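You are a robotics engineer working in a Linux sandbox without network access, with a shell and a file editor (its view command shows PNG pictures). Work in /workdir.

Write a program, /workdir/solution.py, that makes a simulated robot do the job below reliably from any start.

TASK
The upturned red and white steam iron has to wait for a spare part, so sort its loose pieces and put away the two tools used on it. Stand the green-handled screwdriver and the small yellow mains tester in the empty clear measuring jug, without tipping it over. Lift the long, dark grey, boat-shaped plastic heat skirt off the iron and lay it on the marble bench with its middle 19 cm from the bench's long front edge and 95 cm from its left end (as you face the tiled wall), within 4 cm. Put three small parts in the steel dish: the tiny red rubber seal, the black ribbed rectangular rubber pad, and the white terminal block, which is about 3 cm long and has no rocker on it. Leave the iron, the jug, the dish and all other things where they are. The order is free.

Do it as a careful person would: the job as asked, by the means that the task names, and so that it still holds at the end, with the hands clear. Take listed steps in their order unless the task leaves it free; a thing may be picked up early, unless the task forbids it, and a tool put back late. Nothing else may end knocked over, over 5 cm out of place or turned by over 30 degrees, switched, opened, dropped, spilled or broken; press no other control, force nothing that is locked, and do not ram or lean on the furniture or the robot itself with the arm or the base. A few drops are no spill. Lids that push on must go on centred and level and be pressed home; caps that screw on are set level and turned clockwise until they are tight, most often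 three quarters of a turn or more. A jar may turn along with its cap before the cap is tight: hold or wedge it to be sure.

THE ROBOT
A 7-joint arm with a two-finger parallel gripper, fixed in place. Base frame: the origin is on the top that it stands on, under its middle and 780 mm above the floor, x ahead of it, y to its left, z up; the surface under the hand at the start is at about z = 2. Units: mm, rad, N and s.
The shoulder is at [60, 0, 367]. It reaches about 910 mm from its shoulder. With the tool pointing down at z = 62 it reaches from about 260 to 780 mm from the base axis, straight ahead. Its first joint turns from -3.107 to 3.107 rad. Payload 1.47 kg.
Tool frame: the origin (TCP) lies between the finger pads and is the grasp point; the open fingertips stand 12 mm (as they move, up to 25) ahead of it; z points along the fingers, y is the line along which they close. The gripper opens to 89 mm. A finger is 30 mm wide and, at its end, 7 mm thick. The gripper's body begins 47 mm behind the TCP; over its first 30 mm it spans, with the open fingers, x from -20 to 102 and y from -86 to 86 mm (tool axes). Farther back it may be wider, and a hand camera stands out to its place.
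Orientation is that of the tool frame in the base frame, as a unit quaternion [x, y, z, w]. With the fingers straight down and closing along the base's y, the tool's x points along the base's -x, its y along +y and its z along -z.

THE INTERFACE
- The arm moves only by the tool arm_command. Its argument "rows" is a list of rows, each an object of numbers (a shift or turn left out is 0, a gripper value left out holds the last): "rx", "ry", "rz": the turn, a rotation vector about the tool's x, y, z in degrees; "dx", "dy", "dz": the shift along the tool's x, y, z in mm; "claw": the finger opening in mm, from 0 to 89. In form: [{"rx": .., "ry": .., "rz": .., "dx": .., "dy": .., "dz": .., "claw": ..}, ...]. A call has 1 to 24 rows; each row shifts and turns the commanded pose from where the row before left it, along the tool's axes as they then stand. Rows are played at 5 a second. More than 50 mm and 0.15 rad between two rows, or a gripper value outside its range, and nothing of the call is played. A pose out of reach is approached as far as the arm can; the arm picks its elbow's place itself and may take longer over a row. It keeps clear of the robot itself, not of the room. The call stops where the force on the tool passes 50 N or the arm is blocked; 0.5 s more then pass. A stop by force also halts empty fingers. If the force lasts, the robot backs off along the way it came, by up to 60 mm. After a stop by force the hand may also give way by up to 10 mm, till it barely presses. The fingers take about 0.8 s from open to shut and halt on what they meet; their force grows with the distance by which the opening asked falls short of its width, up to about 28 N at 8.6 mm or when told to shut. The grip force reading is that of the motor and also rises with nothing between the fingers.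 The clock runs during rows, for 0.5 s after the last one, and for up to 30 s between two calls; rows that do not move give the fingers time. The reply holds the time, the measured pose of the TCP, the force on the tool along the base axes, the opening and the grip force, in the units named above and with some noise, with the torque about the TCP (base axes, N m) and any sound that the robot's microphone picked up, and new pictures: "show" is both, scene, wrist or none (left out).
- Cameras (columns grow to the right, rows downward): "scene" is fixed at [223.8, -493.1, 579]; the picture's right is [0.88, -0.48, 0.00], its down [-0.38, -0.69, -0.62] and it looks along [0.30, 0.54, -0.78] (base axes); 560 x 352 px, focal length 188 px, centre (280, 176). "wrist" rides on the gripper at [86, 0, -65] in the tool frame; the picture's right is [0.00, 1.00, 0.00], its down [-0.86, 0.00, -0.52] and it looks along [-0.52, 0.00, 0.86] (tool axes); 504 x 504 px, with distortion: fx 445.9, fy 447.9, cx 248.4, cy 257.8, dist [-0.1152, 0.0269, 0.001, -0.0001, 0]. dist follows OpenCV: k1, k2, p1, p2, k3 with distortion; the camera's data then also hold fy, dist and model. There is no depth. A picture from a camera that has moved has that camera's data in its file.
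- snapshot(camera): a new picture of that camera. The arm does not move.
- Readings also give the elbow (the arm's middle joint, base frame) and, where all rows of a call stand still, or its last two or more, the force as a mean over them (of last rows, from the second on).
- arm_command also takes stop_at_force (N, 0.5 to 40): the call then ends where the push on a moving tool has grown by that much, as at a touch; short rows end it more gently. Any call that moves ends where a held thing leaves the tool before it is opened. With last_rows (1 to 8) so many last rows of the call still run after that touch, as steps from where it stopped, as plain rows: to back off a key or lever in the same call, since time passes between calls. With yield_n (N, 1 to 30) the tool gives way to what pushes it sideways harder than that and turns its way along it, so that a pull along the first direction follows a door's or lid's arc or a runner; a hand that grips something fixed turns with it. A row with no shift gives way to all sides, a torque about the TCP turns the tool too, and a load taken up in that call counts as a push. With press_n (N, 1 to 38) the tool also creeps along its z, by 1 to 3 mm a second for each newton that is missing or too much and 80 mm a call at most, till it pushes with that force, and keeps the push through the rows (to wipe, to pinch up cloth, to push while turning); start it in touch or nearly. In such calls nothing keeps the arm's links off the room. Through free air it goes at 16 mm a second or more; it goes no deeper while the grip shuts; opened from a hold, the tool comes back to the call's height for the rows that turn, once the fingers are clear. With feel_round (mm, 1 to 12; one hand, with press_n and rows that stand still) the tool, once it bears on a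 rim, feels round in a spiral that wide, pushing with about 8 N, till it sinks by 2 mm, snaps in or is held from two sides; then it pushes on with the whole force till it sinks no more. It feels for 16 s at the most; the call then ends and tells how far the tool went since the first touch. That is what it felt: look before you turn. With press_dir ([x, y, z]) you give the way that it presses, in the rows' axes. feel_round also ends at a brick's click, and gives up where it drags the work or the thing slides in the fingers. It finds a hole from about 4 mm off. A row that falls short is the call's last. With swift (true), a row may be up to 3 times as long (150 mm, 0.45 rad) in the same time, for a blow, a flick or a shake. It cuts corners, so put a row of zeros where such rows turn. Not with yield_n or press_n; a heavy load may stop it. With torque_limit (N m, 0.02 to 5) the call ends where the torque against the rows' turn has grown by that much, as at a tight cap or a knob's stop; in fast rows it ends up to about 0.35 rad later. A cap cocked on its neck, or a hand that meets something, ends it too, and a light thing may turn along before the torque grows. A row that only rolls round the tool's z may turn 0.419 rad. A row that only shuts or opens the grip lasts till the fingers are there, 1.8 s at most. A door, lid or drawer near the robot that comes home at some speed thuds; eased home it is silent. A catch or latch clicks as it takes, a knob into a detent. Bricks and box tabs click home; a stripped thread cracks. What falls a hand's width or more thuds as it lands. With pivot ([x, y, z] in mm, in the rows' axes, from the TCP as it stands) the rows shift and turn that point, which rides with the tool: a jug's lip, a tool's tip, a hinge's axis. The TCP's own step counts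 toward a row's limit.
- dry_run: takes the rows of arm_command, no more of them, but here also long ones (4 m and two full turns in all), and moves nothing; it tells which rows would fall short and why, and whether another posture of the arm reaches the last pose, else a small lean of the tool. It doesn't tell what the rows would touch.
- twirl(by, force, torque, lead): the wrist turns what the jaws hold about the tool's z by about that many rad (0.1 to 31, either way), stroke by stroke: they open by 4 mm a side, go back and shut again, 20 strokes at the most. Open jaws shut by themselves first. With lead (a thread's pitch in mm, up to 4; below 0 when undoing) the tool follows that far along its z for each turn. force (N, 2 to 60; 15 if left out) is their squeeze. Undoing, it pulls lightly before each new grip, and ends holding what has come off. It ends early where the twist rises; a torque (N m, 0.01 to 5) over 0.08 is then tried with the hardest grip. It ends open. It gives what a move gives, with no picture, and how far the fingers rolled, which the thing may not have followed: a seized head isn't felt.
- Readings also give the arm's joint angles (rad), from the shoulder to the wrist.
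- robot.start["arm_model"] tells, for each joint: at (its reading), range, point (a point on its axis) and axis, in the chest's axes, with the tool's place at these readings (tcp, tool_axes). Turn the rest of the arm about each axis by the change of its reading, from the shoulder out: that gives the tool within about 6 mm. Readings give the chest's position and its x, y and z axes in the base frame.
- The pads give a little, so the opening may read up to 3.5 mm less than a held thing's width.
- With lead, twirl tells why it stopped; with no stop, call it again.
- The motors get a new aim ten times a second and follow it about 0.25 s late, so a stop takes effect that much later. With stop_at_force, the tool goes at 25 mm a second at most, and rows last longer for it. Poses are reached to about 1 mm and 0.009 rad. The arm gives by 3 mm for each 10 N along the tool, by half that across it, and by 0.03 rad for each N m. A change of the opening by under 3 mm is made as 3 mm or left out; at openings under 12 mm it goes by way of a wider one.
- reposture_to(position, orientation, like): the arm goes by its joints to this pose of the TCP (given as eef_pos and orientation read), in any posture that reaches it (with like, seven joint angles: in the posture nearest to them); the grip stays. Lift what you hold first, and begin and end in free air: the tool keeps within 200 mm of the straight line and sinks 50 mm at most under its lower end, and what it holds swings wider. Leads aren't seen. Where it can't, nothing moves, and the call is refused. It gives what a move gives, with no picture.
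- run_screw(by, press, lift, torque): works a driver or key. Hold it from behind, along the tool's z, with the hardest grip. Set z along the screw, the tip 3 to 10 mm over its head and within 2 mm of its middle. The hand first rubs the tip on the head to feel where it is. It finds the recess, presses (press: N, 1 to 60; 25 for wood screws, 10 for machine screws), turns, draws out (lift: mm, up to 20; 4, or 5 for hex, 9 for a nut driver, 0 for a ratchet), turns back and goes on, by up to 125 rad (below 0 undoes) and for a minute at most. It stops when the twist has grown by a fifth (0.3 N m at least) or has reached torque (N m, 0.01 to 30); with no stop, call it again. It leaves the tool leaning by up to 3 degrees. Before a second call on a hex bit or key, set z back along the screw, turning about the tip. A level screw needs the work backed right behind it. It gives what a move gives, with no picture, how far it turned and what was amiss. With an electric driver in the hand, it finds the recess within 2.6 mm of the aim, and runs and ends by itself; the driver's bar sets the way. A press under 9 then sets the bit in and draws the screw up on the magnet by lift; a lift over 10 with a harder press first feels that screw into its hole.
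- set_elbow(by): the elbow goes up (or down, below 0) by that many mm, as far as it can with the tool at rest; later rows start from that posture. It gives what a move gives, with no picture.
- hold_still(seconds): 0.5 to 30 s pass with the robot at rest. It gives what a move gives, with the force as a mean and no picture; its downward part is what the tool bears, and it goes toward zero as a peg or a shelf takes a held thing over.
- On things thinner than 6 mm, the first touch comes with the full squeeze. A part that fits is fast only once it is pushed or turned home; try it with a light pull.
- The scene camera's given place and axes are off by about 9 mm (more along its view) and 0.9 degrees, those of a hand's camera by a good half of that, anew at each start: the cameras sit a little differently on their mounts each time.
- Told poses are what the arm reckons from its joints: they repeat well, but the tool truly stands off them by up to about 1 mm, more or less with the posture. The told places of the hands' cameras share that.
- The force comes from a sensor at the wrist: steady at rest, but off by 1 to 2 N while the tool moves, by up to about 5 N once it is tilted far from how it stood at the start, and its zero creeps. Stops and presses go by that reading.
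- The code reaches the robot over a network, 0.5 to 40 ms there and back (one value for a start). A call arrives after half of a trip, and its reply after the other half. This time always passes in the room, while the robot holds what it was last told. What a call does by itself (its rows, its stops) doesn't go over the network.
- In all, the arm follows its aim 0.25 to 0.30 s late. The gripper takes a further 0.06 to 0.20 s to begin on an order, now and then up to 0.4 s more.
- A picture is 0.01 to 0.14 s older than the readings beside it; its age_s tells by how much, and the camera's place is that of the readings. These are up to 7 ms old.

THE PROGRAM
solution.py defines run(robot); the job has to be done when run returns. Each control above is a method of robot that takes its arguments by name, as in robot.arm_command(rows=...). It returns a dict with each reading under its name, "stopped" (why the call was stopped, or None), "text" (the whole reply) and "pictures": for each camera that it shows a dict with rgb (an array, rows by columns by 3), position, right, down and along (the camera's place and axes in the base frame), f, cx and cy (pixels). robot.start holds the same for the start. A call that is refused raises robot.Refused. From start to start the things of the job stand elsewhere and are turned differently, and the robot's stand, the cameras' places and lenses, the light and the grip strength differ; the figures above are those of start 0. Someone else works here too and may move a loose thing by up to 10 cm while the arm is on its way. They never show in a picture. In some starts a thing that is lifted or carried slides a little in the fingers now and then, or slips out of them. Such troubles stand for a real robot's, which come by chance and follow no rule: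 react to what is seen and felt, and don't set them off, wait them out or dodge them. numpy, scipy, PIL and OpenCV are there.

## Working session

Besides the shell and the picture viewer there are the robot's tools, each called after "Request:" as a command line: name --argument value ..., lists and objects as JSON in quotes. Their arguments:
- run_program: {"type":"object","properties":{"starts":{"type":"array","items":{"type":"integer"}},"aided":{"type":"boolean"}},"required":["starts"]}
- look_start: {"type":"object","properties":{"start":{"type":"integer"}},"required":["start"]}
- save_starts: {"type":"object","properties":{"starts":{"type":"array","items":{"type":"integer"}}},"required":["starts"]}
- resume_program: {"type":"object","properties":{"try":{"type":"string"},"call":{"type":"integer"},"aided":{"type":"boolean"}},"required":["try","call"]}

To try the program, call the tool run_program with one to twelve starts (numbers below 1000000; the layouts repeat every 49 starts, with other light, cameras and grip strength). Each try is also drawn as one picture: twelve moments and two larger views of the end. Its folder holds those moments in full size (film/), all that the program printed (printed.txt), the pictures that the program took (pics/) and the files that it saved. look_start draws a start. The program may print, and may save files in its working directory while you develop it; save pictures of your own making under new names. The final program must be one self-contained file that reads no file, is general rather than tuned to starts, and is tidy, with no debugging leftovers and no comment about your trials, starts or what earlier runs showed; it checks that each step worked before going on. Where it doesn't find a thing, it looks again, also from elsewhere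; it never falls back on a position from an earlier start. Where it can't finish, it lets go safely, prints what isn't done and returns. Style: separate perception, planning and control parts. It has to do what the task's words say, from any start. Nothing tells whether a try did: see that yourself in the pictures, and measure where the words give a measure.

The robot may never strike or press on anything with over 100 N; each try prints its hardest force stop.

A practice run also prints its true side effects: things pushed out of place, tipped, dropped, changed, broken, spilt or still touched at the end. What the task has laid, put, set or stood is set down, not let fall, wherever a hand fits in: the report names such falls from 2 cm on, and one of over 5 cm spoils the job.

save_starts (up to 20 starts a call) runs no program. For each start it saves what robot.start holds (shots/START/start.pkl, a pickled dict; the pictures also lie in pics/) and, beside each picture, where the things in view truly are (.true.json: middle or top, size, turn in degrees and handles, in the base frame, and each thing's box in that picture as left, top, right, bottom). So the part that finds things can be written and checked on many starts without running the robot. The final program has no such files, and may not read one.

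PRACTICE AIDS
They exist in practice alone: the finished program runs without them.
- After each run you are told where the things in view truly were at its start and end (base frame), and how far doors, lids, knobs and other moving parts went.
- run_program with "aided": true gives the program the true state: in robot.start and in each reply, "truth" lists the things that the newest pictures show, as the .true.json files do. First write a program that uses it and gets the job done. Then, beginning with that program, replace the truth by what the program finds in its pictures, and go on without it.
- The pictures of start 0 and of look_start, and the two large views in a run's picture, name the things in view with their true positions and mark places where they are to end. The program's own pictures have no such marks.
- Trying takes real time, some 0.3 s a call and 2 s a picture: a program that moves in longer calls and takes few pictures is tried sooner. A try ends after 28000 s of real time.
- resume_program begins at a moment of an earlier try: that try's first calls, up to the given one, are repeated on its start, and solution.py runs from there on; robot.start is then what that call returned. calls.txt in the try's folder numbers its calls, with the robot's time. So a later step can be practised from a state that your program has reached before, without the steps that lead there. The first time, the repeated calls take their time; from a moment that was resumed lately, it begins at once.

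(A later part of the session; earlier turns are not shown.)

```bash
cd /workdir/dev; wc -l parts/* trace.py; cat build.sh; cat parts/00_head.py parts/05_models.py
```

```text
   94 parts/00_head.py
  177 parts/05_models.py
  187 parts/10_camera.py
  127 parts/20_bench.py
  248 parts/30_things.py
  219 parts/35_scene.py
  164 parts/40_kinematics.py
  289 parts/50_plan.py
   78 parts/60_control.py
  404 parts/70_job.py
   68 trace.py
 2055 total
#!/bin/bash
cd /workdir/dev
if [ "$1" = final ]; then cat parts/*.py > ../solution.py; else cat parts/*.py trace.py $1 > ../solution.py; fi
python3 -m pyflakes ../solution.py 2>/dev/null || python3 -c "import ast;ast.parse(open('/workdir/solution.py').read())"
wc -l ../solution.py
"""Tidy up round the upturned steam iron.

The seal, the terminal block and the rubber pad go into the steel dish, the two tools are
stood in the measuring jug, and the heat skirt is laid at a measured place on the bench.

Parts: geometry helpers, perception, planning, control, and the job that ties them together.
Units are mm, rad and N in the robot's base frame, where the bench top is z = 0.
"""
import itertools
from dataclasses import dataclass, field, replace
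from functools import cached_property

import cv2
import numpy as np
from scipy import ndimage, optimize, spatial
from scipy.spatial.transform import Rotation

# ======================================================================================
# Geometry helpers
# ======================================================================================

UP = np.array([0.0, 0.0, 1.0])
DEG = np.pi / 180


def unit(v):
    v = np.asarray(v, float)
    return v / np.linalg.norm(v, axis=-1, keepdims=True)


def turn(rotvec):
    return cv2.Rodrigues(np.asarray(rotvec, float))[0]


def rotvec_of(matrix):
    return Rotation.from_matrix(matrix).as_rotvec()


def heading(angle):
    return np.array([np.cos(angle), np.sin(angle), 0.0])


def bearing(v):
    return float(np.arctan2(v[1], v[0]))


def at_height(p, z):
    return np.array([p[0], p[1], z], float)


def flat_distance(a, b):
    return float(np.hypot(a[0] - b[0], a[1] - b[1]))


def wrap(angle, period=2 * np.pi):
    return (angle + period / 2) % period - period / 2


def frame_from(z, x):
    """Axes (as columns) with the given z, and an x as near to the given one as can be."""
    z = unit(z)
    x = unit(x - z * np.dot(x, z))
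    return np.column_stack([x, np.cross(z, x), z])


@dataclass
class Pose:
    p: np.ndarray
    R: np.ndarray

    def __call__(self, points):
        return np.asarray(points, float) @ self.R.T + self.p

    def __mul__(self, other):
        return Pose(self(other.p), self.R @ other.R)

    def inverse(self):
        return Pose(-self.R.T @ self.p, self.R.T)

    def shifted(self, by):
        return Pose(self.p + by, self.R)

    def toward(self, other, share):
        step = rotvec_of(self.R.T @ other.R) * share
        return Pose(self.p + (other.p - self.p) * share, self.R @ turn(step))

    def angle_to(self, other):
        return float(np.linalg.norm(rotvec_of(self.R.T @ other.R)))


def upright(p, yaw):
    return Pose(np.array(p, float), turn(UP * yaw))


# ======================================================================================
# The hand and the things of the job, as shapes in their own frames
# ======================================================================================

HAND_CAMERA = Pose(np.array([86.0, 0.0, -65.0]), frame_from([-0.516, 0, 0.8566], [0, 1.0, 0]))
FINGER_WIDTH = 30.0
WIDE_OPEN = 89.0
MAT_TOP = 2.0


def fingertip_reach(opening):
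    """How far the fingertips stand ahead of the TCP; they swing forward as they close."""
    return float(np.interp(opening, [0, 15, 30, 45, 60, 75, 89], [25, 25, 24.3, 22.8, 20.4, 16.8, 12]))


def box(x, y, z):
    """A box from its spans along the three axes: (pose of its middle, half sizes)."""
    spans = np.array([x, y, z], float)
    return Pose(spans.mean(1), np.eye(3)), np.abs(spans[:, 1] - spans[:, 0]) / 2


def finger_boxes(opening):
    tip, half = fingertip_reach(opening), opening / 2
    return [box((-15, 15), (side * half, side * (half + thick)), (tip - back, tip - front))
            for side in (-1, 1) for thick, front, back in ((7, 0, 10), (13, 10, 46))]


def palm_boxes(opening):
    knuckle = 56 + opening / 3
    slant = turn([0, -31 * DEG, 0])
    return [box((-10, 10), (-opening / 2 - 28, opening / 2 + 28), (-36, fingertip_reach(opening) - 48)),
            box((-9, 9), (-knuckle, knuckle), (-60 - opening / 3, -34 - opening / 6)),
            box((-26, 26), (-49, 49), (-85, -47)),
            box((-38, 38), (-52, 52), (-185, -85)),
            box((-58, -30), (-18, 18), (-122, -82)),
            (Pose(np.array([89.0, 0, -83]), slant), np.array([15.0, 22, 15])),
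            box((30, 80), (-12, 12), (-120, -82))]


@dataclass(frozen=True)
class Part:
    """A small part: a block of this length, width and height, with its origin under its middle."""
    name: str
    colour: str
    size: tuple
    round: bool = False
    look_from = 270.0

    @property
    def middle(self):
        return self.size[2] / 2 * UP

    def boxes(self, size=None):
        length, width, height = size or self.size
        return [box((-length / 2, length / 2), (-width / 2, width / 2), (0, height))]

    def corners(self, size=None):
        length, width, height = size or self.size
        plan = ([length / 2 * heading(a * DEG)[:2] for a in range(0, 360, 30)] if self.round else
                [(a * (length / 2 - c), b * (width / 2 - 1 + c)) for a in (-1, 1) for b in (-1, 1) for c in (0, 1)])
        return np.array([(x, y, z) for x, y in plan for z in (0, height)])


@dataclass(frozen=True)
class Tool:
    """A hand tool along its own x, from the handle's end (the origin) to the tip."""
    name: str
    colour: str
    length: float
    handle: tuple       # (place along the tool, radius) of the coloured part
    grip_at: float
    leans: tuple
    look_from = 330.0

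    @property
    def middle(self):
        return np.array([0.35 * self.length, 0, 0])

    @property
    def coloured(self):
        return self.handle[-1][0]

    @property
    def radius(self):
        return max(r for _, r in self.handle)

    def boxes(self, size=None):
        thick, r = max(x for x, r in self.handle if r > 0.7 * self.radius), self.radius
        return [box((0, thick), (-r, r), (-r, r)), box((thick, self.length), (-3, 3), (-3, 3))]

    def corners(self):
        """Points round the coloured part as it lies on the ground."""
        return np.array([(x, r * np.cos(a), self.radius + r * np.sin(a))
                         for x, r in self.handle for a in np.arange(0, 360, 30) * DEG])


@dataclass(frozen=True)
class Body:
    """A larger thing, with its origin under its middle."""
    name: str
    height: float
    radius: float
    look_from: float
    shape: tuple

    @property
    def middle(self):
        return 0.7 * self.height * UP

    def boxes(self, size=None):
        return [box(*spans) for spans in self.shape]


SEAL = Part("red rubber seal", "red", (13.4, 13.4, 7.0), round=True)
BLOCK = Part("white terminal block", "white", (26.0, 17.0, 11.0))
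PAD = Part("black rubber pad", "black", (80.0, 36.0, 12.0))
TESTER = Tool("yellow mains tester", "yellow", 131.0, ((0, 6), (3, 6.7), (48, 6.7), (78, 5.5), (106, 3)),
              17.0, (35, 30, 40, 25, 45, 20))
SCREWDRIVER = Tool("green screwdriver", "green", 231.0, ((0, 9), (5, 14.5), (70, 14.5), (102, 14), (107, 11)),
                   45.0, (30, 20, 40, 10, 0))

DISH_RIM, DISH_HEIGHT, DISH_FLOOR, DISH_FLOOR_HEIGHT = 74.5, 42.0, 62.0, 14.0
JUG_RIM, JUG_FLOOR, JUG_HEIGHT = 59.5, 47.0, 145.0
JUG_SPOUT, JUG_HANDLE = 73.0, 100.0

# The skirt: origin under the middle of its length, x toward the nose, z up out of its tray.
SKIRT_OUTLINE = np.array([
    (-121, 0, 5), (-121, 52, 5), (-111, 58, 12), (-95, 61, 12), (-75, 62.5, 12), (-47, 63.5, 12),
    (-27, 63, 12), (0, 61, 5), (25, 55.5, 5), (46, 50, 5), (73, 40, 5), (84, 36, 14), (105, 24.5, 15),
    (122, 13.5, 17), (127.5, 0, 17), (122, -13, 17), (95, -29.5, 15), (74, -40, 14), (45, -51.5, 14),
    (19, -58.5, 14), (0, -61, 14), (-23, -63.5, 14), (-49, -64, 14), (-75, -63.5, 14), (-99, -62, 14),
    (-111, -60, 14), (-121, -53, 5)], float)
SKIRT_RINGS = ((35.3, 2.0, 2, 10.7), (44.0, -12.8, 2, 6.7), (-52.5, 4.5, 2, 8.8), (-70.3, -5.3, 4, 7.5),
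               (101.5, 0.3, 6, 10.2), (-88.7, 19.8, 7, 4.0), (-88.7, -20.3, 7, 4.0))
SKIRT_FLOOR = 2.5

DISH = Body("steel dish", DISH_HEIGHT, DISH_RIM, 290.0, ())
JUG = Body("measuring jug", JUG_HEIGHT, JUG_RIM, 310.0, ())
SKIRT = Body("heat skirt", 18.0, 128.0, 350.0,
             (((-127, 20), (-64, 64), (0, 18)), ((20, 75), (-56, 56), (0, 18)), ((75, 127), (-38, 38), (0, 20))))

PARTS, TOOLS = (PAD, BLOCK, SEAL), (TESTER, SCREWDRIVER)
WORK_DEPTH = 900.0      # the hand goes no farther than this from the front edge toward the wall
SKIRT_FROM_FRONT, SKIRT_FROM_LEFT, SKIRT_TOLERANCE = 190.0, 950.0, 40.0


def ring(radius, z, spacing=6.0):
    angles = np.linspace(0, 2 * np.pi, max(6, int(2 * np.pi * radius / spacing)), endpoint=False)
    return np.column_stack([radius * np.cos(angles), radius * np.sin(angles), np.full(len(angles), z)])


def box_points(boxes, spacing=8.0):
    """Points all over the faces of the boxes."""
    out = []
    for pose, half in boxes:
        ticks = [np.linspace(-h, h, int(2 * h / spacing) + 2) for h in half]
        grid = np.stack(np.meshgrid(*ticks), -1).reshape(-1, 3)
        out.append(pose(grid[(np.abs(grid) >= half - 1e-6).any(1)]))
    return np.vstack(out)


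def placed(pose, boxes):
    return [(pose * own, half) for own, half in boxes]


def dish_points(pose):
    return pose(np.vstack([ring(np.interp(z, [DISH_FLOOR_HEIGHT, DISH_HEIGHT], [DISH_FLOOR + 2, DISH_RIM]), z)
                           for z in np.linspace(4, DISH_HEIGHT, 6)]))


def jug_points(pose):
    wall = [ring(np.interp(z, [0, JUG_HEIGHT], [JUG_FLOOR, JUG_RIM]), z) for z in np.linspace(5, JUG_HEIGHT, 11)]
    extras = box_points([box((JUG_RIM, JUG_HANDLE), (-11, 11), (30, 136)),
                         box((-JUG_SPOUT, -JUG_RIM), (-14, 14), (130, JUG_HEIGHT))], 12)
    return pose(np.vstack(wall + [extras]))
```

```bash
cd /workdir/dev; cat parts/10_camera.py parts/20_bench.py
```

```text
# ======================================================================================
# Perception: cameras
# ======================================================================================

class Mount:
    """How the hand camera truly sits, found from features matched between its pictures."""

    SPREAD = np.array([4.0] * 3 + [0.007] * 3)

    def __init__(self):
        self.error = np.zeros(6)
        self.offset = Pose(np.zeros(3), np.eye(3))
        self.seen = []
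        self.matches = []
        self.sift = cv2.SIFT_create(900, contrastThreshold=0.02)

    def learn(self, view):
        grey = cv2.cvtColor(view.rgb, cv2.COLOR_RGB2GRAY)
        keys, words = self.sift.detectAndCompute(grey, view.inner.astype(np.uint8))
        if len(keys) < 20:
            return
        rays = view.own_rays([k.pt for k in keys])
        known = len(self.matches)
        for other, other_rays, other_words in self.seen:
            if np.linalg.norm(view.told.p - other.p) < 30:
                continue
            pairs = [(a.queryIdx, a.trainIdx)
                     for a, b in cv2.BFMatcher().knnMatch(words, other_words, k=2)
                     if a.distance < 0.75 * b.distance]
            if len(pairs) >= 8:
                i, j = np.array(pairs).T
                step = view.told.inverse() * other
                miss = self._ray_miss(self.offset, step.p, step.R, rays[i], other_rays[j])
                good = np.flatnonzero(np.abs(miss) < 0.027)[:80]
                if len(good) >= 8:
                    self.matches += [(step.p, step.R, rays[i[k]], other_rays[j[k]], 8 / (8 + len(good))) for k in good]
        self.seen.append((view.told, rays, words))
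        if len(self.matches) > known:
            self._solve(view.K[0, 0])

    @staticmethod
    def _ray_miss(offset, shift, rotation, first, second):
        """By what angle matched rays fail to meet, where the told camera has moved so between them."""
        u, v = first @ offset.R.T, (rotation @ (second @ offset.R.T)[..., None])[..., 0]
        base = unit(shift + rotation @ offset.p - offset.p)
        bu, bv = np.cross(base, u), np.cross(base, v)
        return (bu * v).sum(1) / np.sqrt((bu ** 2 + bv ** 2).sum(1))

    def _solve(self, focal):
        *matches, weight = (np.array(column) for column in zip(*self.matches))

        def offset(x):
            return Pose(x[:3] * self.SPREAD[:3], turn(x[3:] * self.SPREAD[3:]))

        def residuals(x, scale):
            miss = focal * self._ray_miss(offset(x), *matches) / scale
            return np.concatenate([x, 2 * scale * np.sign(miss) * np.sqrt(weight * np.log1p(miss ** 2))])

        for scale in (4.0, 1.0):
            self.error = optimize.least_squares(residuals, self.error, args=(scale,), max_nfev=15).x
        self.offset = offset(self.error)


class View:
    """One picture with its camera model."""

    def __init__(self, picture, mount=None, opening=89.0):
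        self.rgb = np.ascontiguousarray(picture["rgb"])
        axes = np.column_stack([picture["right"], picture["down"], picture["along"]])
        self.told = Pose(np.array(picture["position"], float), Rotation.from_matrix(axes).as_matrix())
        self.K = np.array([[picture["f"], 0, picture["cx"]],
                           [0, picture.get("fy", picture["f"]), picture["cy"]], [0, 0, 1.0]])
        self.dist = np.array(picture.get("dist", np.zeros(5)), float)
        self.mount = mount
        self.edge_fields = {}
        self.clear = np.ones(self.rgb.shape[:2], bool)
        if mount is not None:
            self._hide_fingers(opening)

    def _hide_fingers(self, opening):
        hidden = np.zeros(self.clear.shape, np.uint8)
        tip = fingertip_reach(opening) + 4
        for side in (-1, 1):
            corners = [(x, side * (opening / 2 + y), z) for x in (-20, 20)
                       for y, z in ((-5, tip), (12, tip), (19, tip - 14), (-5, -25), (45, -25))]
            pixels = self._pixels(HAND_CAMERA.inverse()(corners), limit=np.inf)
            cv2.fillConvexPoly(hidden, cv2.convexHull(pixels.round().astype(np.int32)), 1)
        self.clear = hidden == 0

    @property
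    def pose(self):
        return self.told * self.mount.offset if self.mount else self.told

    @cached_property
    def smooth(self):
        return cv2.GaussianBlur(self.rgb.astype(np.float32), (0, 0), 0.9)

    @cached_property
    def light(self):
        return self.smooth.mean(2)

    @cached_property
    def inner(self):
        """The clear part of the picture, less a small border."""
        return ndimage.binary_erosion(self.clear, iterations=3)

    def _pixels(self, local, limit=1.2):
        depth = np.maximum(local[..., 2], 1e-3)
        x, y = local[..., 0] / depth, local[..., 1] / depth
        r2 = x * x + y * y
        k1, k2, p1, p2, _ = self.dist
        near = np.minimum(r2, 1.2)
        bend = 1 + near * (k1 + near * k2)
        u = self.K[0, 0] * (x * bend + 2 * p1 * x * y + p2 * (r2 + 2 * x * x)) + self.K[0, 2]
        v = self.K[1, 1] * (y * bend + 2 * p2 * x * y + p1 * (r2 + 2 * y * y)) + self.K[1, 2]
        lost = (local[..., 2] < 1) | (r2 > (limit if self.mount else np.inf))
        return np.where(lost[..., None], -1e4, np.stack([u, v], -1))

    def project(self, points):
        return self._pixels(self.pose.inverse()(points))

    def contains(self, pixels):
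        rows, cols = self.inner.shape
        return self.inner[np.clip(pixels[..., 1], 0, rows - 1).astype(int),
                          np.clip(pixels[..., 0], 0, cols - 1).astype(int)]

    def shows(self, points):
        """Which of the points lie in the picture and not behind a finger."""
        return self.contains(self.project(points))

    def own_rays(self, pixels):
        pixels = np.asarray(pixels, np.float64).reshape(-1, 1, 2)
        flat = cv2.undistortPoints(pixels, self.K, self.dist).reshape(-1, 2)
        return unit(np.column_stack([flat, np.ones(len(flat))]))

    def rays(self, pixels):
        return self.own_rays(pixels) @ self.pose.R.T

    def on_plane(self, pixels, z):
        """Where the pixels' rays meet the level plane at height z."""
        rays, eye = self.rays(pixels), self.pose.p
        return eye + rays * ((z - eye[2]) / np.minimum(rays[:, 2:], -1e-3))

    def sample(self, image, points):
        return read_at(image, self.project(points))

    def grain(self, point):
        """The size of a pixel at the point, in mm."""
        return float(np.linalg.norm(point - self.pose.p)) / self.K[0, 0]


def read_at(image, pixels):
    pixels = pixels.astype(np.float32)
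    flat = pixels.ndim == 2
    values = cv2.remap(image, pixels[None] if flat else pixels, None, cv2.INTER_LINEAR,
                       borderMode=cv2.BORDER_REPLICATE)
    return values[0] if flat else values


class Chart:
    """A level grid of points along the axes of a frame, to redraw pictures as seen from above."""

    def __init__(self, frame, low, high, step):
        self.frame, self.low, self.step = frame, np.array(low[:2], float), step
        x, y = np.meshgrid(np.arange(low[0], high[0], step), np.arange(low[1], high[1], step))
        self.ground = frame(np.dstack([x, y, np.zeros_like(x)]))
        self.shape = x.shape

    @classmethod
    def around(cls, points, margin, step):
        points = np.atleast_2d(points)
        return cls(upright((0, 0, 0), 0), points.min(0) - margin, points.max(0) + margin, step)

    def at(self, z):
        return self.ground + z * UP

    def cells(self, points):
        return (self.frame.inverse()(points)[..., :2] - self.low) / self.step


def meeting_point(eyes, rays):
    """The point nearest to all rays, and the most by which it misses one."""
    across = [np.eye(3) - np.outer(r, r) for r in rays]
    point = np.linalg.lstsq(sum(across), sum(a @ e for a, e in zip(across, eyes)), rcond=None)[0]
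    return point, max(np.linalg.norm(a @ (point - e)) for a, e in zip(across, eyes))


# ======================================================================================
# Perception: the bench, the mat and the clutter on it
# ======================================================================================

def marble_borders(view):
    """Points of the bench's plane where marble ends over the duller floor, and the ways into the marble."""
    blue = cv2.GaussianBlur(view.smooth[..., 2], (0, 0), 1.5)
    edges = (cv2.Canny(blue.astype(np.uint8), 10, 22, L2gradient=True) > 0) & view.inner
    rows, cols = np.nonzero(edges)
    pixels = np.column_stack([cols, rows])[::2].astype(float)
    if len(pixels) < 10:
        return np.empty((0, 3)), np.empty((0, 3))
    slope = unit(np.column_stack([read_at(g, pixels) for g in np.gradient(blue)[::-1]]) + 1e-9)
    points = view.on_plane(pixels, 0)
    inward = np.cross(unit(view.on_plane(pixels + slope[:, ::-1] * [1, -1], 0) - points), UP)
    inward *= np.sign(((view.on_plane(pixels + slope, 0) - points) * inward).sum(1))[:, None]
    inner, outer = (np.array([view.sample(blue, points + side * step * inward) for step in (9, 18, 32)])
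                    for side in (1, -1))
    good = ((inner.min(0) > 1.05 * outer.max(0)) & (np.median(outer, 0) > 0.33 * inner.mean(0))
            & (inner.min(0) > 0.82 * inner.max(0)) & (inner.min(0) > 70)
            & view.shows(points + 18 * inward) & view.shows(points - 18 * inward)
            & (np.linalg.norm(points - view.pose.p, axis=1) < 1200))
    return points[good], inward[good]


def find_front_edge(views):
    """A frame on the bench's long front edge: x along it to the right, y in toward the wall. Or None."""
    borders = [marble_borders(view) for view in views]
    points, inward = (np.vstack(column) for column in zip(*borders))
    owner = np.repeat(np.arange(len(views)), [len(b[0]) for b in borders])
    best, most = None, 25
    for seed in range(0, len(points), max(1, len(points) // 150)):
        centre, normal = points[seed], inward[seed]
        for slack in (16, 10, 7):
            near = (np.abs((points - centre) @ normal) < slack) & (inward @ normal > 0.98)
            if near.sum() < 20:
                break
            centre = points[near].mean(0)
            across = np.cross(np.linalg.svd(points[near] - centre, full_matrices=False)[2][0], UP)
            normal = across * np.sign(across @ normal)
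        else:
            counts = np.bincount(owner[near], minlength=len(views))
            confirmed = counts.sum() - counts.max()
            if confirmed > most and centre @ normal < 0 and np.ptp(points[near] @ np.cross(normal, UP)) > 300:
                best, most = upright(normal * (centre @ normal), bearing(normal) - np.pi / 2), confirmed
    return best


def find_left_end(view, edge):
    """How far along the front edge's frame the marble begins, or None if the view doesn't show its corner."""
    points, inward = marble_borders(view)
    points, inward = edge.inverse()(points), inward @ edge.R
    front = points[(inward[:, 1] > 0.95) & (np.abs(points[:, 1]) < 25), 0]
    end = points[(inward[:, 0] > 0.95) & (points[:, 1] > 0) & (points[:, 1] < 260)]
    if len(end) < 12 or len(front) < 12:
        return None
    support = np.abs(end[:, :1] - end[:, 0]) < 7
    line = end[support[support.sum(1).argmax()]]
    x = float(np.median(line[:, 0]))
    meets_front = line[:, 1].min() < 70 and np.sum(front < x - 30) < 6 and np.sum((front > x) & (front < x + 150)) > 5
    return x if len(line) >= 12 and meets_front else None


def mat_coloured(view):
    """Where the picture is as dark as the navy mat, and no warmer."""
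    red, _, blue = np.moveaxis(view.smooth, 2, 0)
    return ((view.light < 74) & (red < 1.22 * blue + 6)).astype(np.float32)


class Bench:
    """The bench's front edge and left corner, the dark mat, and what stands out from the mat."""

    LEVELS = (14.0, 27.0, 40.0)

    def __init__(self, edge, views):
        self.edge = edge
        self.corner = None
        self.chart = Chart(edge, (-300, 0), (1100, 960), 4.0)
        self.seen = np.zeros((len(self.LEVELS),) + self.chart.shape, np.float32)
        self.open = np.zeros_like(self.seen)
        self.mat = self._find_mat(views)
        self.behind_marble = np.maximum.accumulate(ndimage.binary_erosion(self.mat, iterations=4), axis=0)
        for view in views:
            self.add(view)

    def _find_mat(self, views):
        ground = self.chart.at(MAT_TOP)
        dark = sum(view.sample(mat_coloured(view), ground) * view.shows(ground) for view in views)
        seen = sum(view.shows(ground) for view in views)
        labels, count = ndimage.label(ndimage.binary_opening(dark > 0.5 * seen, iterations=3))
        mat = np.zeros(self.chart.shape, np.uint8)
        if count:
            rows, cols = np.nonzero(labels == np.bincount(labels.ravel())[1:].argmax() + 1)
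            cv2.fillConvexPoly(mat, cv2.convexHull(np.column_stack([cols, rows])), 1)
        return mat > 0

    def add(self, view):
        """Count where the view sees through to the mat; older views count for less."""
        dark = mat_coloured(view)
        for level, seen, free in zip(self.LEVELS, self.seen, self.open):
            pixels = view.project(self.chart.at(level))
            shown = view.contains(pixels)
            seen[shown] = 0.8 * seen[shown] + 1
            free[shown] = 0.8 * free[shown] + read_at(dark, pixels)[shown]

    def _within(self, region, point):
        return bool(read_at(region.astype(np.float32), self.chart.cells([point]))[0] > 0.5)

    def ground(self, point):
        """The height of the mat or the marble under the point."""
        return MAT_TOP * self._within(self.mat, point)

    def on_marble(self, point):
        return -15 < self.edge.inverse()(point)[1] < 480 and not self._within(self.behind_marble, point)

    def clutter(self):
        """Points round whatever hides the mat from every side: low at its outline, higher farther in."""
        solid = ((self.seen > 0) & (self.open < 0.3 * self.seen)).any(0)
        solid = ndimage.binary_fill_holes(solid & self.behind_marble)
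        labels, _ = ndimage.label(solid)
        solid &= np.bincount(labels.ravel())[labels] * self.chart.step ** 2 > 4000
        depth = ndimage.distance_transform_edt(solid) * self.chart.step
        top = self.chart.ground + np.clip(18 + 0.6 * depth, 48, 125)[..., None] * UP
        outline = solid & (depth < 1.5 * self.chart.step)
        return np.vstack([top[::2, ::2][solid[::2, ::2]]] + [self.chart.at(z)[outline] for z in (12, 24, 36, 48)])
```

```bash
cd /workdir/dev; cat parts/30_things.py
```

```text
# ======================================================================================
# Perception: things known by their colour and silhouette
# ======================================================================================

@dataclass
class Sighting:
    """Where a thing seems to lie; a misfit below 1 is a fair match."""
    pose: Pose
    misfit: float
    size: tuple = None


def colour_strength(view, colour):
    """An image that is high where the colour is, and the levels at which to cut it."""
    red, green, blue = np.moveaxis(view.smooth, 2, 0)
    if colour == "red":
        return (red - np.maximum(green, blue)) / (red + 25), (0.16, 0.25, 0.34)
    if colour == "yellow":
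        return (np.minimum(red, 1.2 * green) - blue) / (np.maximum(red, green) + 25), (0.26, 0.38, 0.5)
    if colour == "green":
        return (green - np.maximum(red, 0.9 * blue)) / (green + 25), (0.1, 0.17, 0.26)
    if colour == "white":
        return np.minimum(red, green), (58, 75, 100, 130, 165, 200)
    return -view.light, (-135, -110, -85, -62)


def blobs(view, colour, least=10):
    """The patches of a colour, as (pixels of the outline, area, whether the whole patch is in view)."""
    strength, levels = colour_strength(view, colour)
    for level in levels:
        mask = ((strength > level) & view.clear).astype(np.uint8)
        if colour in ("yellow", "green"):
            mask = cv2.morphologyEx(mask, cv2.MORPH_CLOSE, np.ones((5, 5), np.uint8))
        contours, tree = cv2.findContours(mask, cv2.RETR_CCOMP, cv2.CHAIN_APPROX_NONE)
        for contour, (_, _, _, parent) in zip(contours, tree[0] if contours else []):
            area = cv2.contourArea(contour)
            if parent < 0 and area >= least:
                yield contour[:, 0].astype(float), area, bool(view.contains(contour[:, 0]).all())


COMPASS = np.array([heading(a)[:2] for a in np.arange(0, 360, 10) * DEG])


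def fit_silhouette(view, outline, corners, ground):
    """Lay a convex shape on the ground so that it casts the outline; gives a Sighting."""
    middle = (corners.max(0) + corners.min(0)) / 2
    level, eye = ground + middle[2], view.pose.p
    seen = view.on_plane(outline, level)
    centre = (seen.max(0) + seen.min(0)) / 2
    reach = ((seen - centre)[:, :2] @ COMPASS.T).max(0)

    def fit(yaws):
        turned = Rotation.from_rotvec(yaws[:, None] * UP).as_matrix() @ (corners - middle).T
        points = turned.transpose(0, 2, 1) + centre
        cast = eye + (points - eye) * (eye[2] - level) / (eye[2] - points[..., 2:])
        miss = reach - ((cast - centre)[..., :2] @ COMPASS.T).max(1)
        shift, swell = 2 * miss @ COMPASS / len(COMPASS), miss.mean(1)
        rest = (miss - shift @ COMPASS.T).std(1)
        best = rest.argmin()
        return yaws[best], shift[best], swell[best], rest[best]

    yaw = fit(np.arange(0, 360, 5) * DEG)[0]
    yaw, shift, swell, rest = fit(yaw + np.arange(-4, 4.1, 0.5) * DEG)
    grain, span = view.grain(centre), np.ptp(corners[:, 0])
    misfit = np.hypot(rest / (0.5 + 0.35 * grain + 0.012 * span), swell / (1.2 + 1.3 * grain + 0.02 * span))
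    pose = upright([*(centre[:2] + shift), ground], yaw)
    return Sighting(pose.shifted(-pose.R @ at_height(middle, 0)), float(misfit))


def sight_by_silhouette(view, colour, shapes, ground):
    """All patches of the colour that one of the shapes (corner points by size) explains."""
    found = []
    span = max(np.ptp(corners[:, 0]) for corners in shapes.values())
    for outline, area, whole in blobs(view, colour):
        if not whole:
            continue
        hull = cv2.convexHull(outline.astype(np.float32))[:, 0]
        seen = view.on_plane(hull, ground)
        across = spatial.distance.pdist(seen).max()
        if not 0.6 * span < across < 1.5 * span + 12 or area < 0.55 * cv2.contourArea(hull):
            continue
        if view.grain(seen[0]) < 2.2:
            found += [replace(fit_silhouette(view, hull, corners, ground), size=size) for size, corners in shapes.items()]
    return found


def best_per_place(sightings, apart):
    out = []
    for sighting in sorted(sightings, key=lambda s: s.misfit):
        if all(flat_distance(sighting.pose.p, other.pose.p) > apart for other in out):
            out.append(sighting)
    return out


def sight_parts(view, part, ground):
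    """Where the view may show a small part lying at the ground's height, best first."""
    length, width, height = part.size
    sizes = [part.size]
    if part is BLOCK:
        sizes += [(length, height, width), (width, height, length)]
    found = sight_by_silhouette(view, part.colour, {size: part.corners(size) for size in sizes}, ground)
    found = [replace(s, misfit=s.misfit + 0.25 * (s.size != part.size)) for s in found]
    return best_per_place([s for s in found if s.misfit < 1], width)


def shaft_contrast(view, tool, pose):
    """How well a thin shaft stands out where the pose puts it."""
    along = np.linspace(tool.coloured + 6, tool.length - 6, 20)
    lines = np.array([[(x, y, 0) for x in along] for y in np.arange(-13, 13.1, 1.0)])
    points = pose(lines)
    shown = view.shows(points).all(0)
    if shown.sum() < 3:
        return 0.0
    profile = np.sqrt(view.sample(view.light, points))[:, shown]
    sides = (profile[:4].mean(0) + profile[-4:].mean(0)) / 2
    return float(np.median(np.abs(profile[7:-7] - sides).max(0) - np.abs(profile[:4].mean(0) - sides)))


def sight_tools(view, tool, ground):
    """Where the view may show a tool lying on the ground, best first."""
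    found = []
    for sighting in sight_by_silhouette(view, tool.colour, {None: tool.corners()}, ground):
        pose = sighting.pose.shifted(tool.radius * UP)
        if tool.length > 2 * tool.coloured:
            pose = max(pose, pose * upright((tool.coloured, 0, 0), np.pi), key=lambda p: shaft_contrast(view, tool, p))
        found.append(replace(sighting, pose=pose))
    return best_per_place([s for s in found if s.misfit < 1], tool.length)


# ======================================================================================
# Perception: things known by their edges
# ======================================================================================

def edge_field(light, blur):
    """Edge strength and direction as doubled-angle vectors, so that either polarity counts alike."""
    root = cv2.GaussianBlur(np.sqrt(light + 8), (0, 0), blur)
    gy, gx = np.gradient(root)
    usual = 1.6 * cv2.GaussianBlur(gx * gx + gy * gy, (0, 0), 3 * blur + 1) + (0.07 / blur) ** 2
    field_ = np.dstack([gx * gx - gy * gy, 2 * gx * gy]) / usual[..., None]
    return cv2.GaussianBlur(field_, (0, 0), 0.5 + 0.6 * blur)


def doubled_normals(tangents):
    x, y = np.moveaxis(unit(tangents[..., :2] + 1e-9), -1, 0)
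    return np.stack([y * y - x * x, -2 * x * y], -1)


class Outline:
    """The edges of a thing in its own frame, as short pieces that are matched to the pictures' edges."""

    def __init__(self, curves, yaws=(0,), spacing=5.0):
        points, tangents = [], []
        for curve in curves:
            run = np.r_[0, np.cumsum(np.linalg.norm(np.diff(curve, axis=0), axis=1))]
            marks = np.linspace(0, run[-1], max(3, int(run[-1] / spacing)) + 1)
            line = np.column_stack([np.interp(marks, run, column) for column in np.transpose(curve)])
            points.append((line[1:] + line[:-1]) / 2)
            tangents.append(unit(np.diff(line, axis=0)))
        self.points, self.tangents = np.vstack(points), np.vstack(tangents)
        self.yaws = np.array(yaws) * DEG
        self.radius = float(np.linalg.norm(self.points[:, :2], axis=1).max())

    def search(self, views, chart, ground, most=3):
        """The best few poses on the chart for the thing standing at the ground's height, with their scores."""
        half = int(self.radius / chart.step) + 2
        layers = [np.flatnonzero(np.round(self.points[:, 2] / 40) == level)
                  for level in np.unique(np.round(self.points[:, 2] / 40))]
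        fields = [self._from_above(views, chart, ground + self.points[layer, 2].mean()) for layer in layers]
        best, best_yaw = np.full(chart.shape, -1.0), np.zeros(chart.shape)
        for yaw in self.yaws:
            own = chart.frame.R.T @ turn(UP * yaw)
            cells = np.round((self.points @ own.T)[:, :2] / chart.step).astype(int) + half
            normals = doubled_normals(self.tangents @ own.T) / len(cells)
            score = 0
            for (layer, field_), axis in itertools.product(zip(layers, fields), (0, 1)):
                kernel = np.zeros((2 * half + 1,) * 2, np.float32)
                np.add.at(kernel, (cells[layer, 1], cells[layer, 0]), normals[layer, axis])
                score = score + cv2.filter2D(field_[axis], -1, kernel, borderType=cv2.BORDER_CONSTANT)
            best_yaw[score > best] = yaw
            best = np.maximum(best, score)
        rows, cols = np.nonzero(best == ndimage.maximum_filter(best, half // 2 + 1))
        peaks = sorted(zip(rows, cols), key=lambda cell: -best[cell])[:most]
        return [(float(best[cell]), upright(chart.ground[cell] + ground * UP, best_yaw[cell])) for cell in peaks]

    @staticmethod
    def _from_above(views, chart, z):
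        total, count = np.zeros((2,) + chart.shape, np.float32), np.zeros(chart.shape, np.float32)
        for view in views:
            pixels = view.project(chart.at(z))
            shown = ndimage.binary_erosion(view.contains(pixels), iterations=2, border_value=1)
            if shown.any():
                blur = 0.4 * chart.step / view.grain(chart.at(z)[shown].mean(0))
                above = read_at(cv2.GaussianBlur(view.light, (0, 0), blur), pixels)
                total += np.moveaxis(edge_field(above, 0.9), 2, 0) * shown
                count += shown
        return total / np.maximum(count, 1)

    def score(self, pose, views, blur=1.0, need=0.75):
        """The mean edge strength along the outline; what is out of view counts as none below the needed share."""
        points, ahead = pose(self.points), pose(self.points + self.tangents)
        total = shown = 0.0
        for view in views:
            if blur not in view.edge_fields:
                view.edge_fields[blur] = edge_field(view.light, blur)
            pixels = view.project(points)
            inside = view.contains(pixels)
            strength = (read_at(view.edge_fields[blur], pixels) * doubled_normals(view.project(ahead) - pixels)).sum(1)
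            total, shown = total + strength[inside].sum(), shown + inside.sum()
        return float(total / max(shown, need * len(points)))

    def refine(self, pose, views, free="xy", need=0.75):
        """The nearby pose that fits best, and its score. Free are shifts "xyz", tilts "ab" and the turn "c"."""
        steps = np.array([1.0, 1.0, 2.0] + [1.5 / self.radius] * 3) * [axis in free for axis in "xyzabc"]
        index = np.flatnonzero(steps)

        def moved(x):
            change = np.zeros(6)
            change[index] = x * steps[index]
            return Pose(pose.p + change[:3], turn(change[3:]) @ pose.R)

        x, scale = np.zeros(len(index)), np.mean([view.grain(pose.p) for view in views])
        for blur in (3.0, 1.0):
            simplex = x + np.vstack([np.zeros(len(x)), 1.2 * blur * scale * np.eye(len(x))])
            x = optimize.minimize(lambda x: -self.score(moved(x), views, blur, need), x, method="Nelder-Mead",
                                  options={"initial_simplex": simplex, "xatol": 0.15, "fatol": 2e-3}).x
        return self.score(moved(x), views, 1.0, need), moved(x)


def arc(x, y, z, radius, first=0, last=360):
    return np.array([radius * heading(a) + (x, y, z) for a in np.linspace(first, last, 48) * DEG])


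def rectangle(length, width, z):
    return np.array([(a * length / 2, b * width / 2, z) for a, b in ((1, 1), (-1, 1), (-1, -1), (1, -1), (1, 1))])


DISH_EDGES = Outline([arc(0, 0, DISH_HEIGHT, DISH_RIM), arc(0, 0, DISH_FLOOR_HEIGHT, DISH_FLOOR)])
JUG_BODY_EDGES = Outline([arc(0, 0, JUG_HEIGHT, JUG_RIM), arc(0, 0, 3, JUG_FLOOR)])
JUG_EDGES = Outline([arc(0, 0, JUG_HEIGHT, JUG_RIM, -135, 135), arc(0, 0, 3, JUG_FLOOR),
                     [JUG_RIM * heading(135 * DEG) + JUG_HEIGHT * UP, (-JUG_SPOUT + 3, 9, JUG_HEIGHT),
                      (-JUG_SPOUT, 0, JUG_HEIGHT), (-JUG_SPOUT + 3, -9, JUG_HEIGHT),
                      JUG_RIM * heading(-135 * DEG) + JUG_HEIGHT * UP]]
                    + [[(JUG_RIM + 2, y, 134), (JUG_HANDLE - 8, y, 132)] for y in (-10, 10)])
SKIRT_EDGES = Outline([np.vstack([SKIRT_OUTLINE, SKIRT_OUTLINE[:1]])] + [arc(*r) for r in SKIRT_RINGS], range(0, 360, 4))
PAD_EDGES = Outline([rectangle(*PAD.size)] + [[(x, -17, 11), (x, 17, 11)] for x in (-24, -8, 8, 24)], range(0, 180, 5), 2.5)
BLOCK_EDGES = Outline([rectangle(*BLOCK.size)] + [arc(x, 0, 11, 2.1) for x in (-6, 6)], range(0, 180, 8), 1.2)
```

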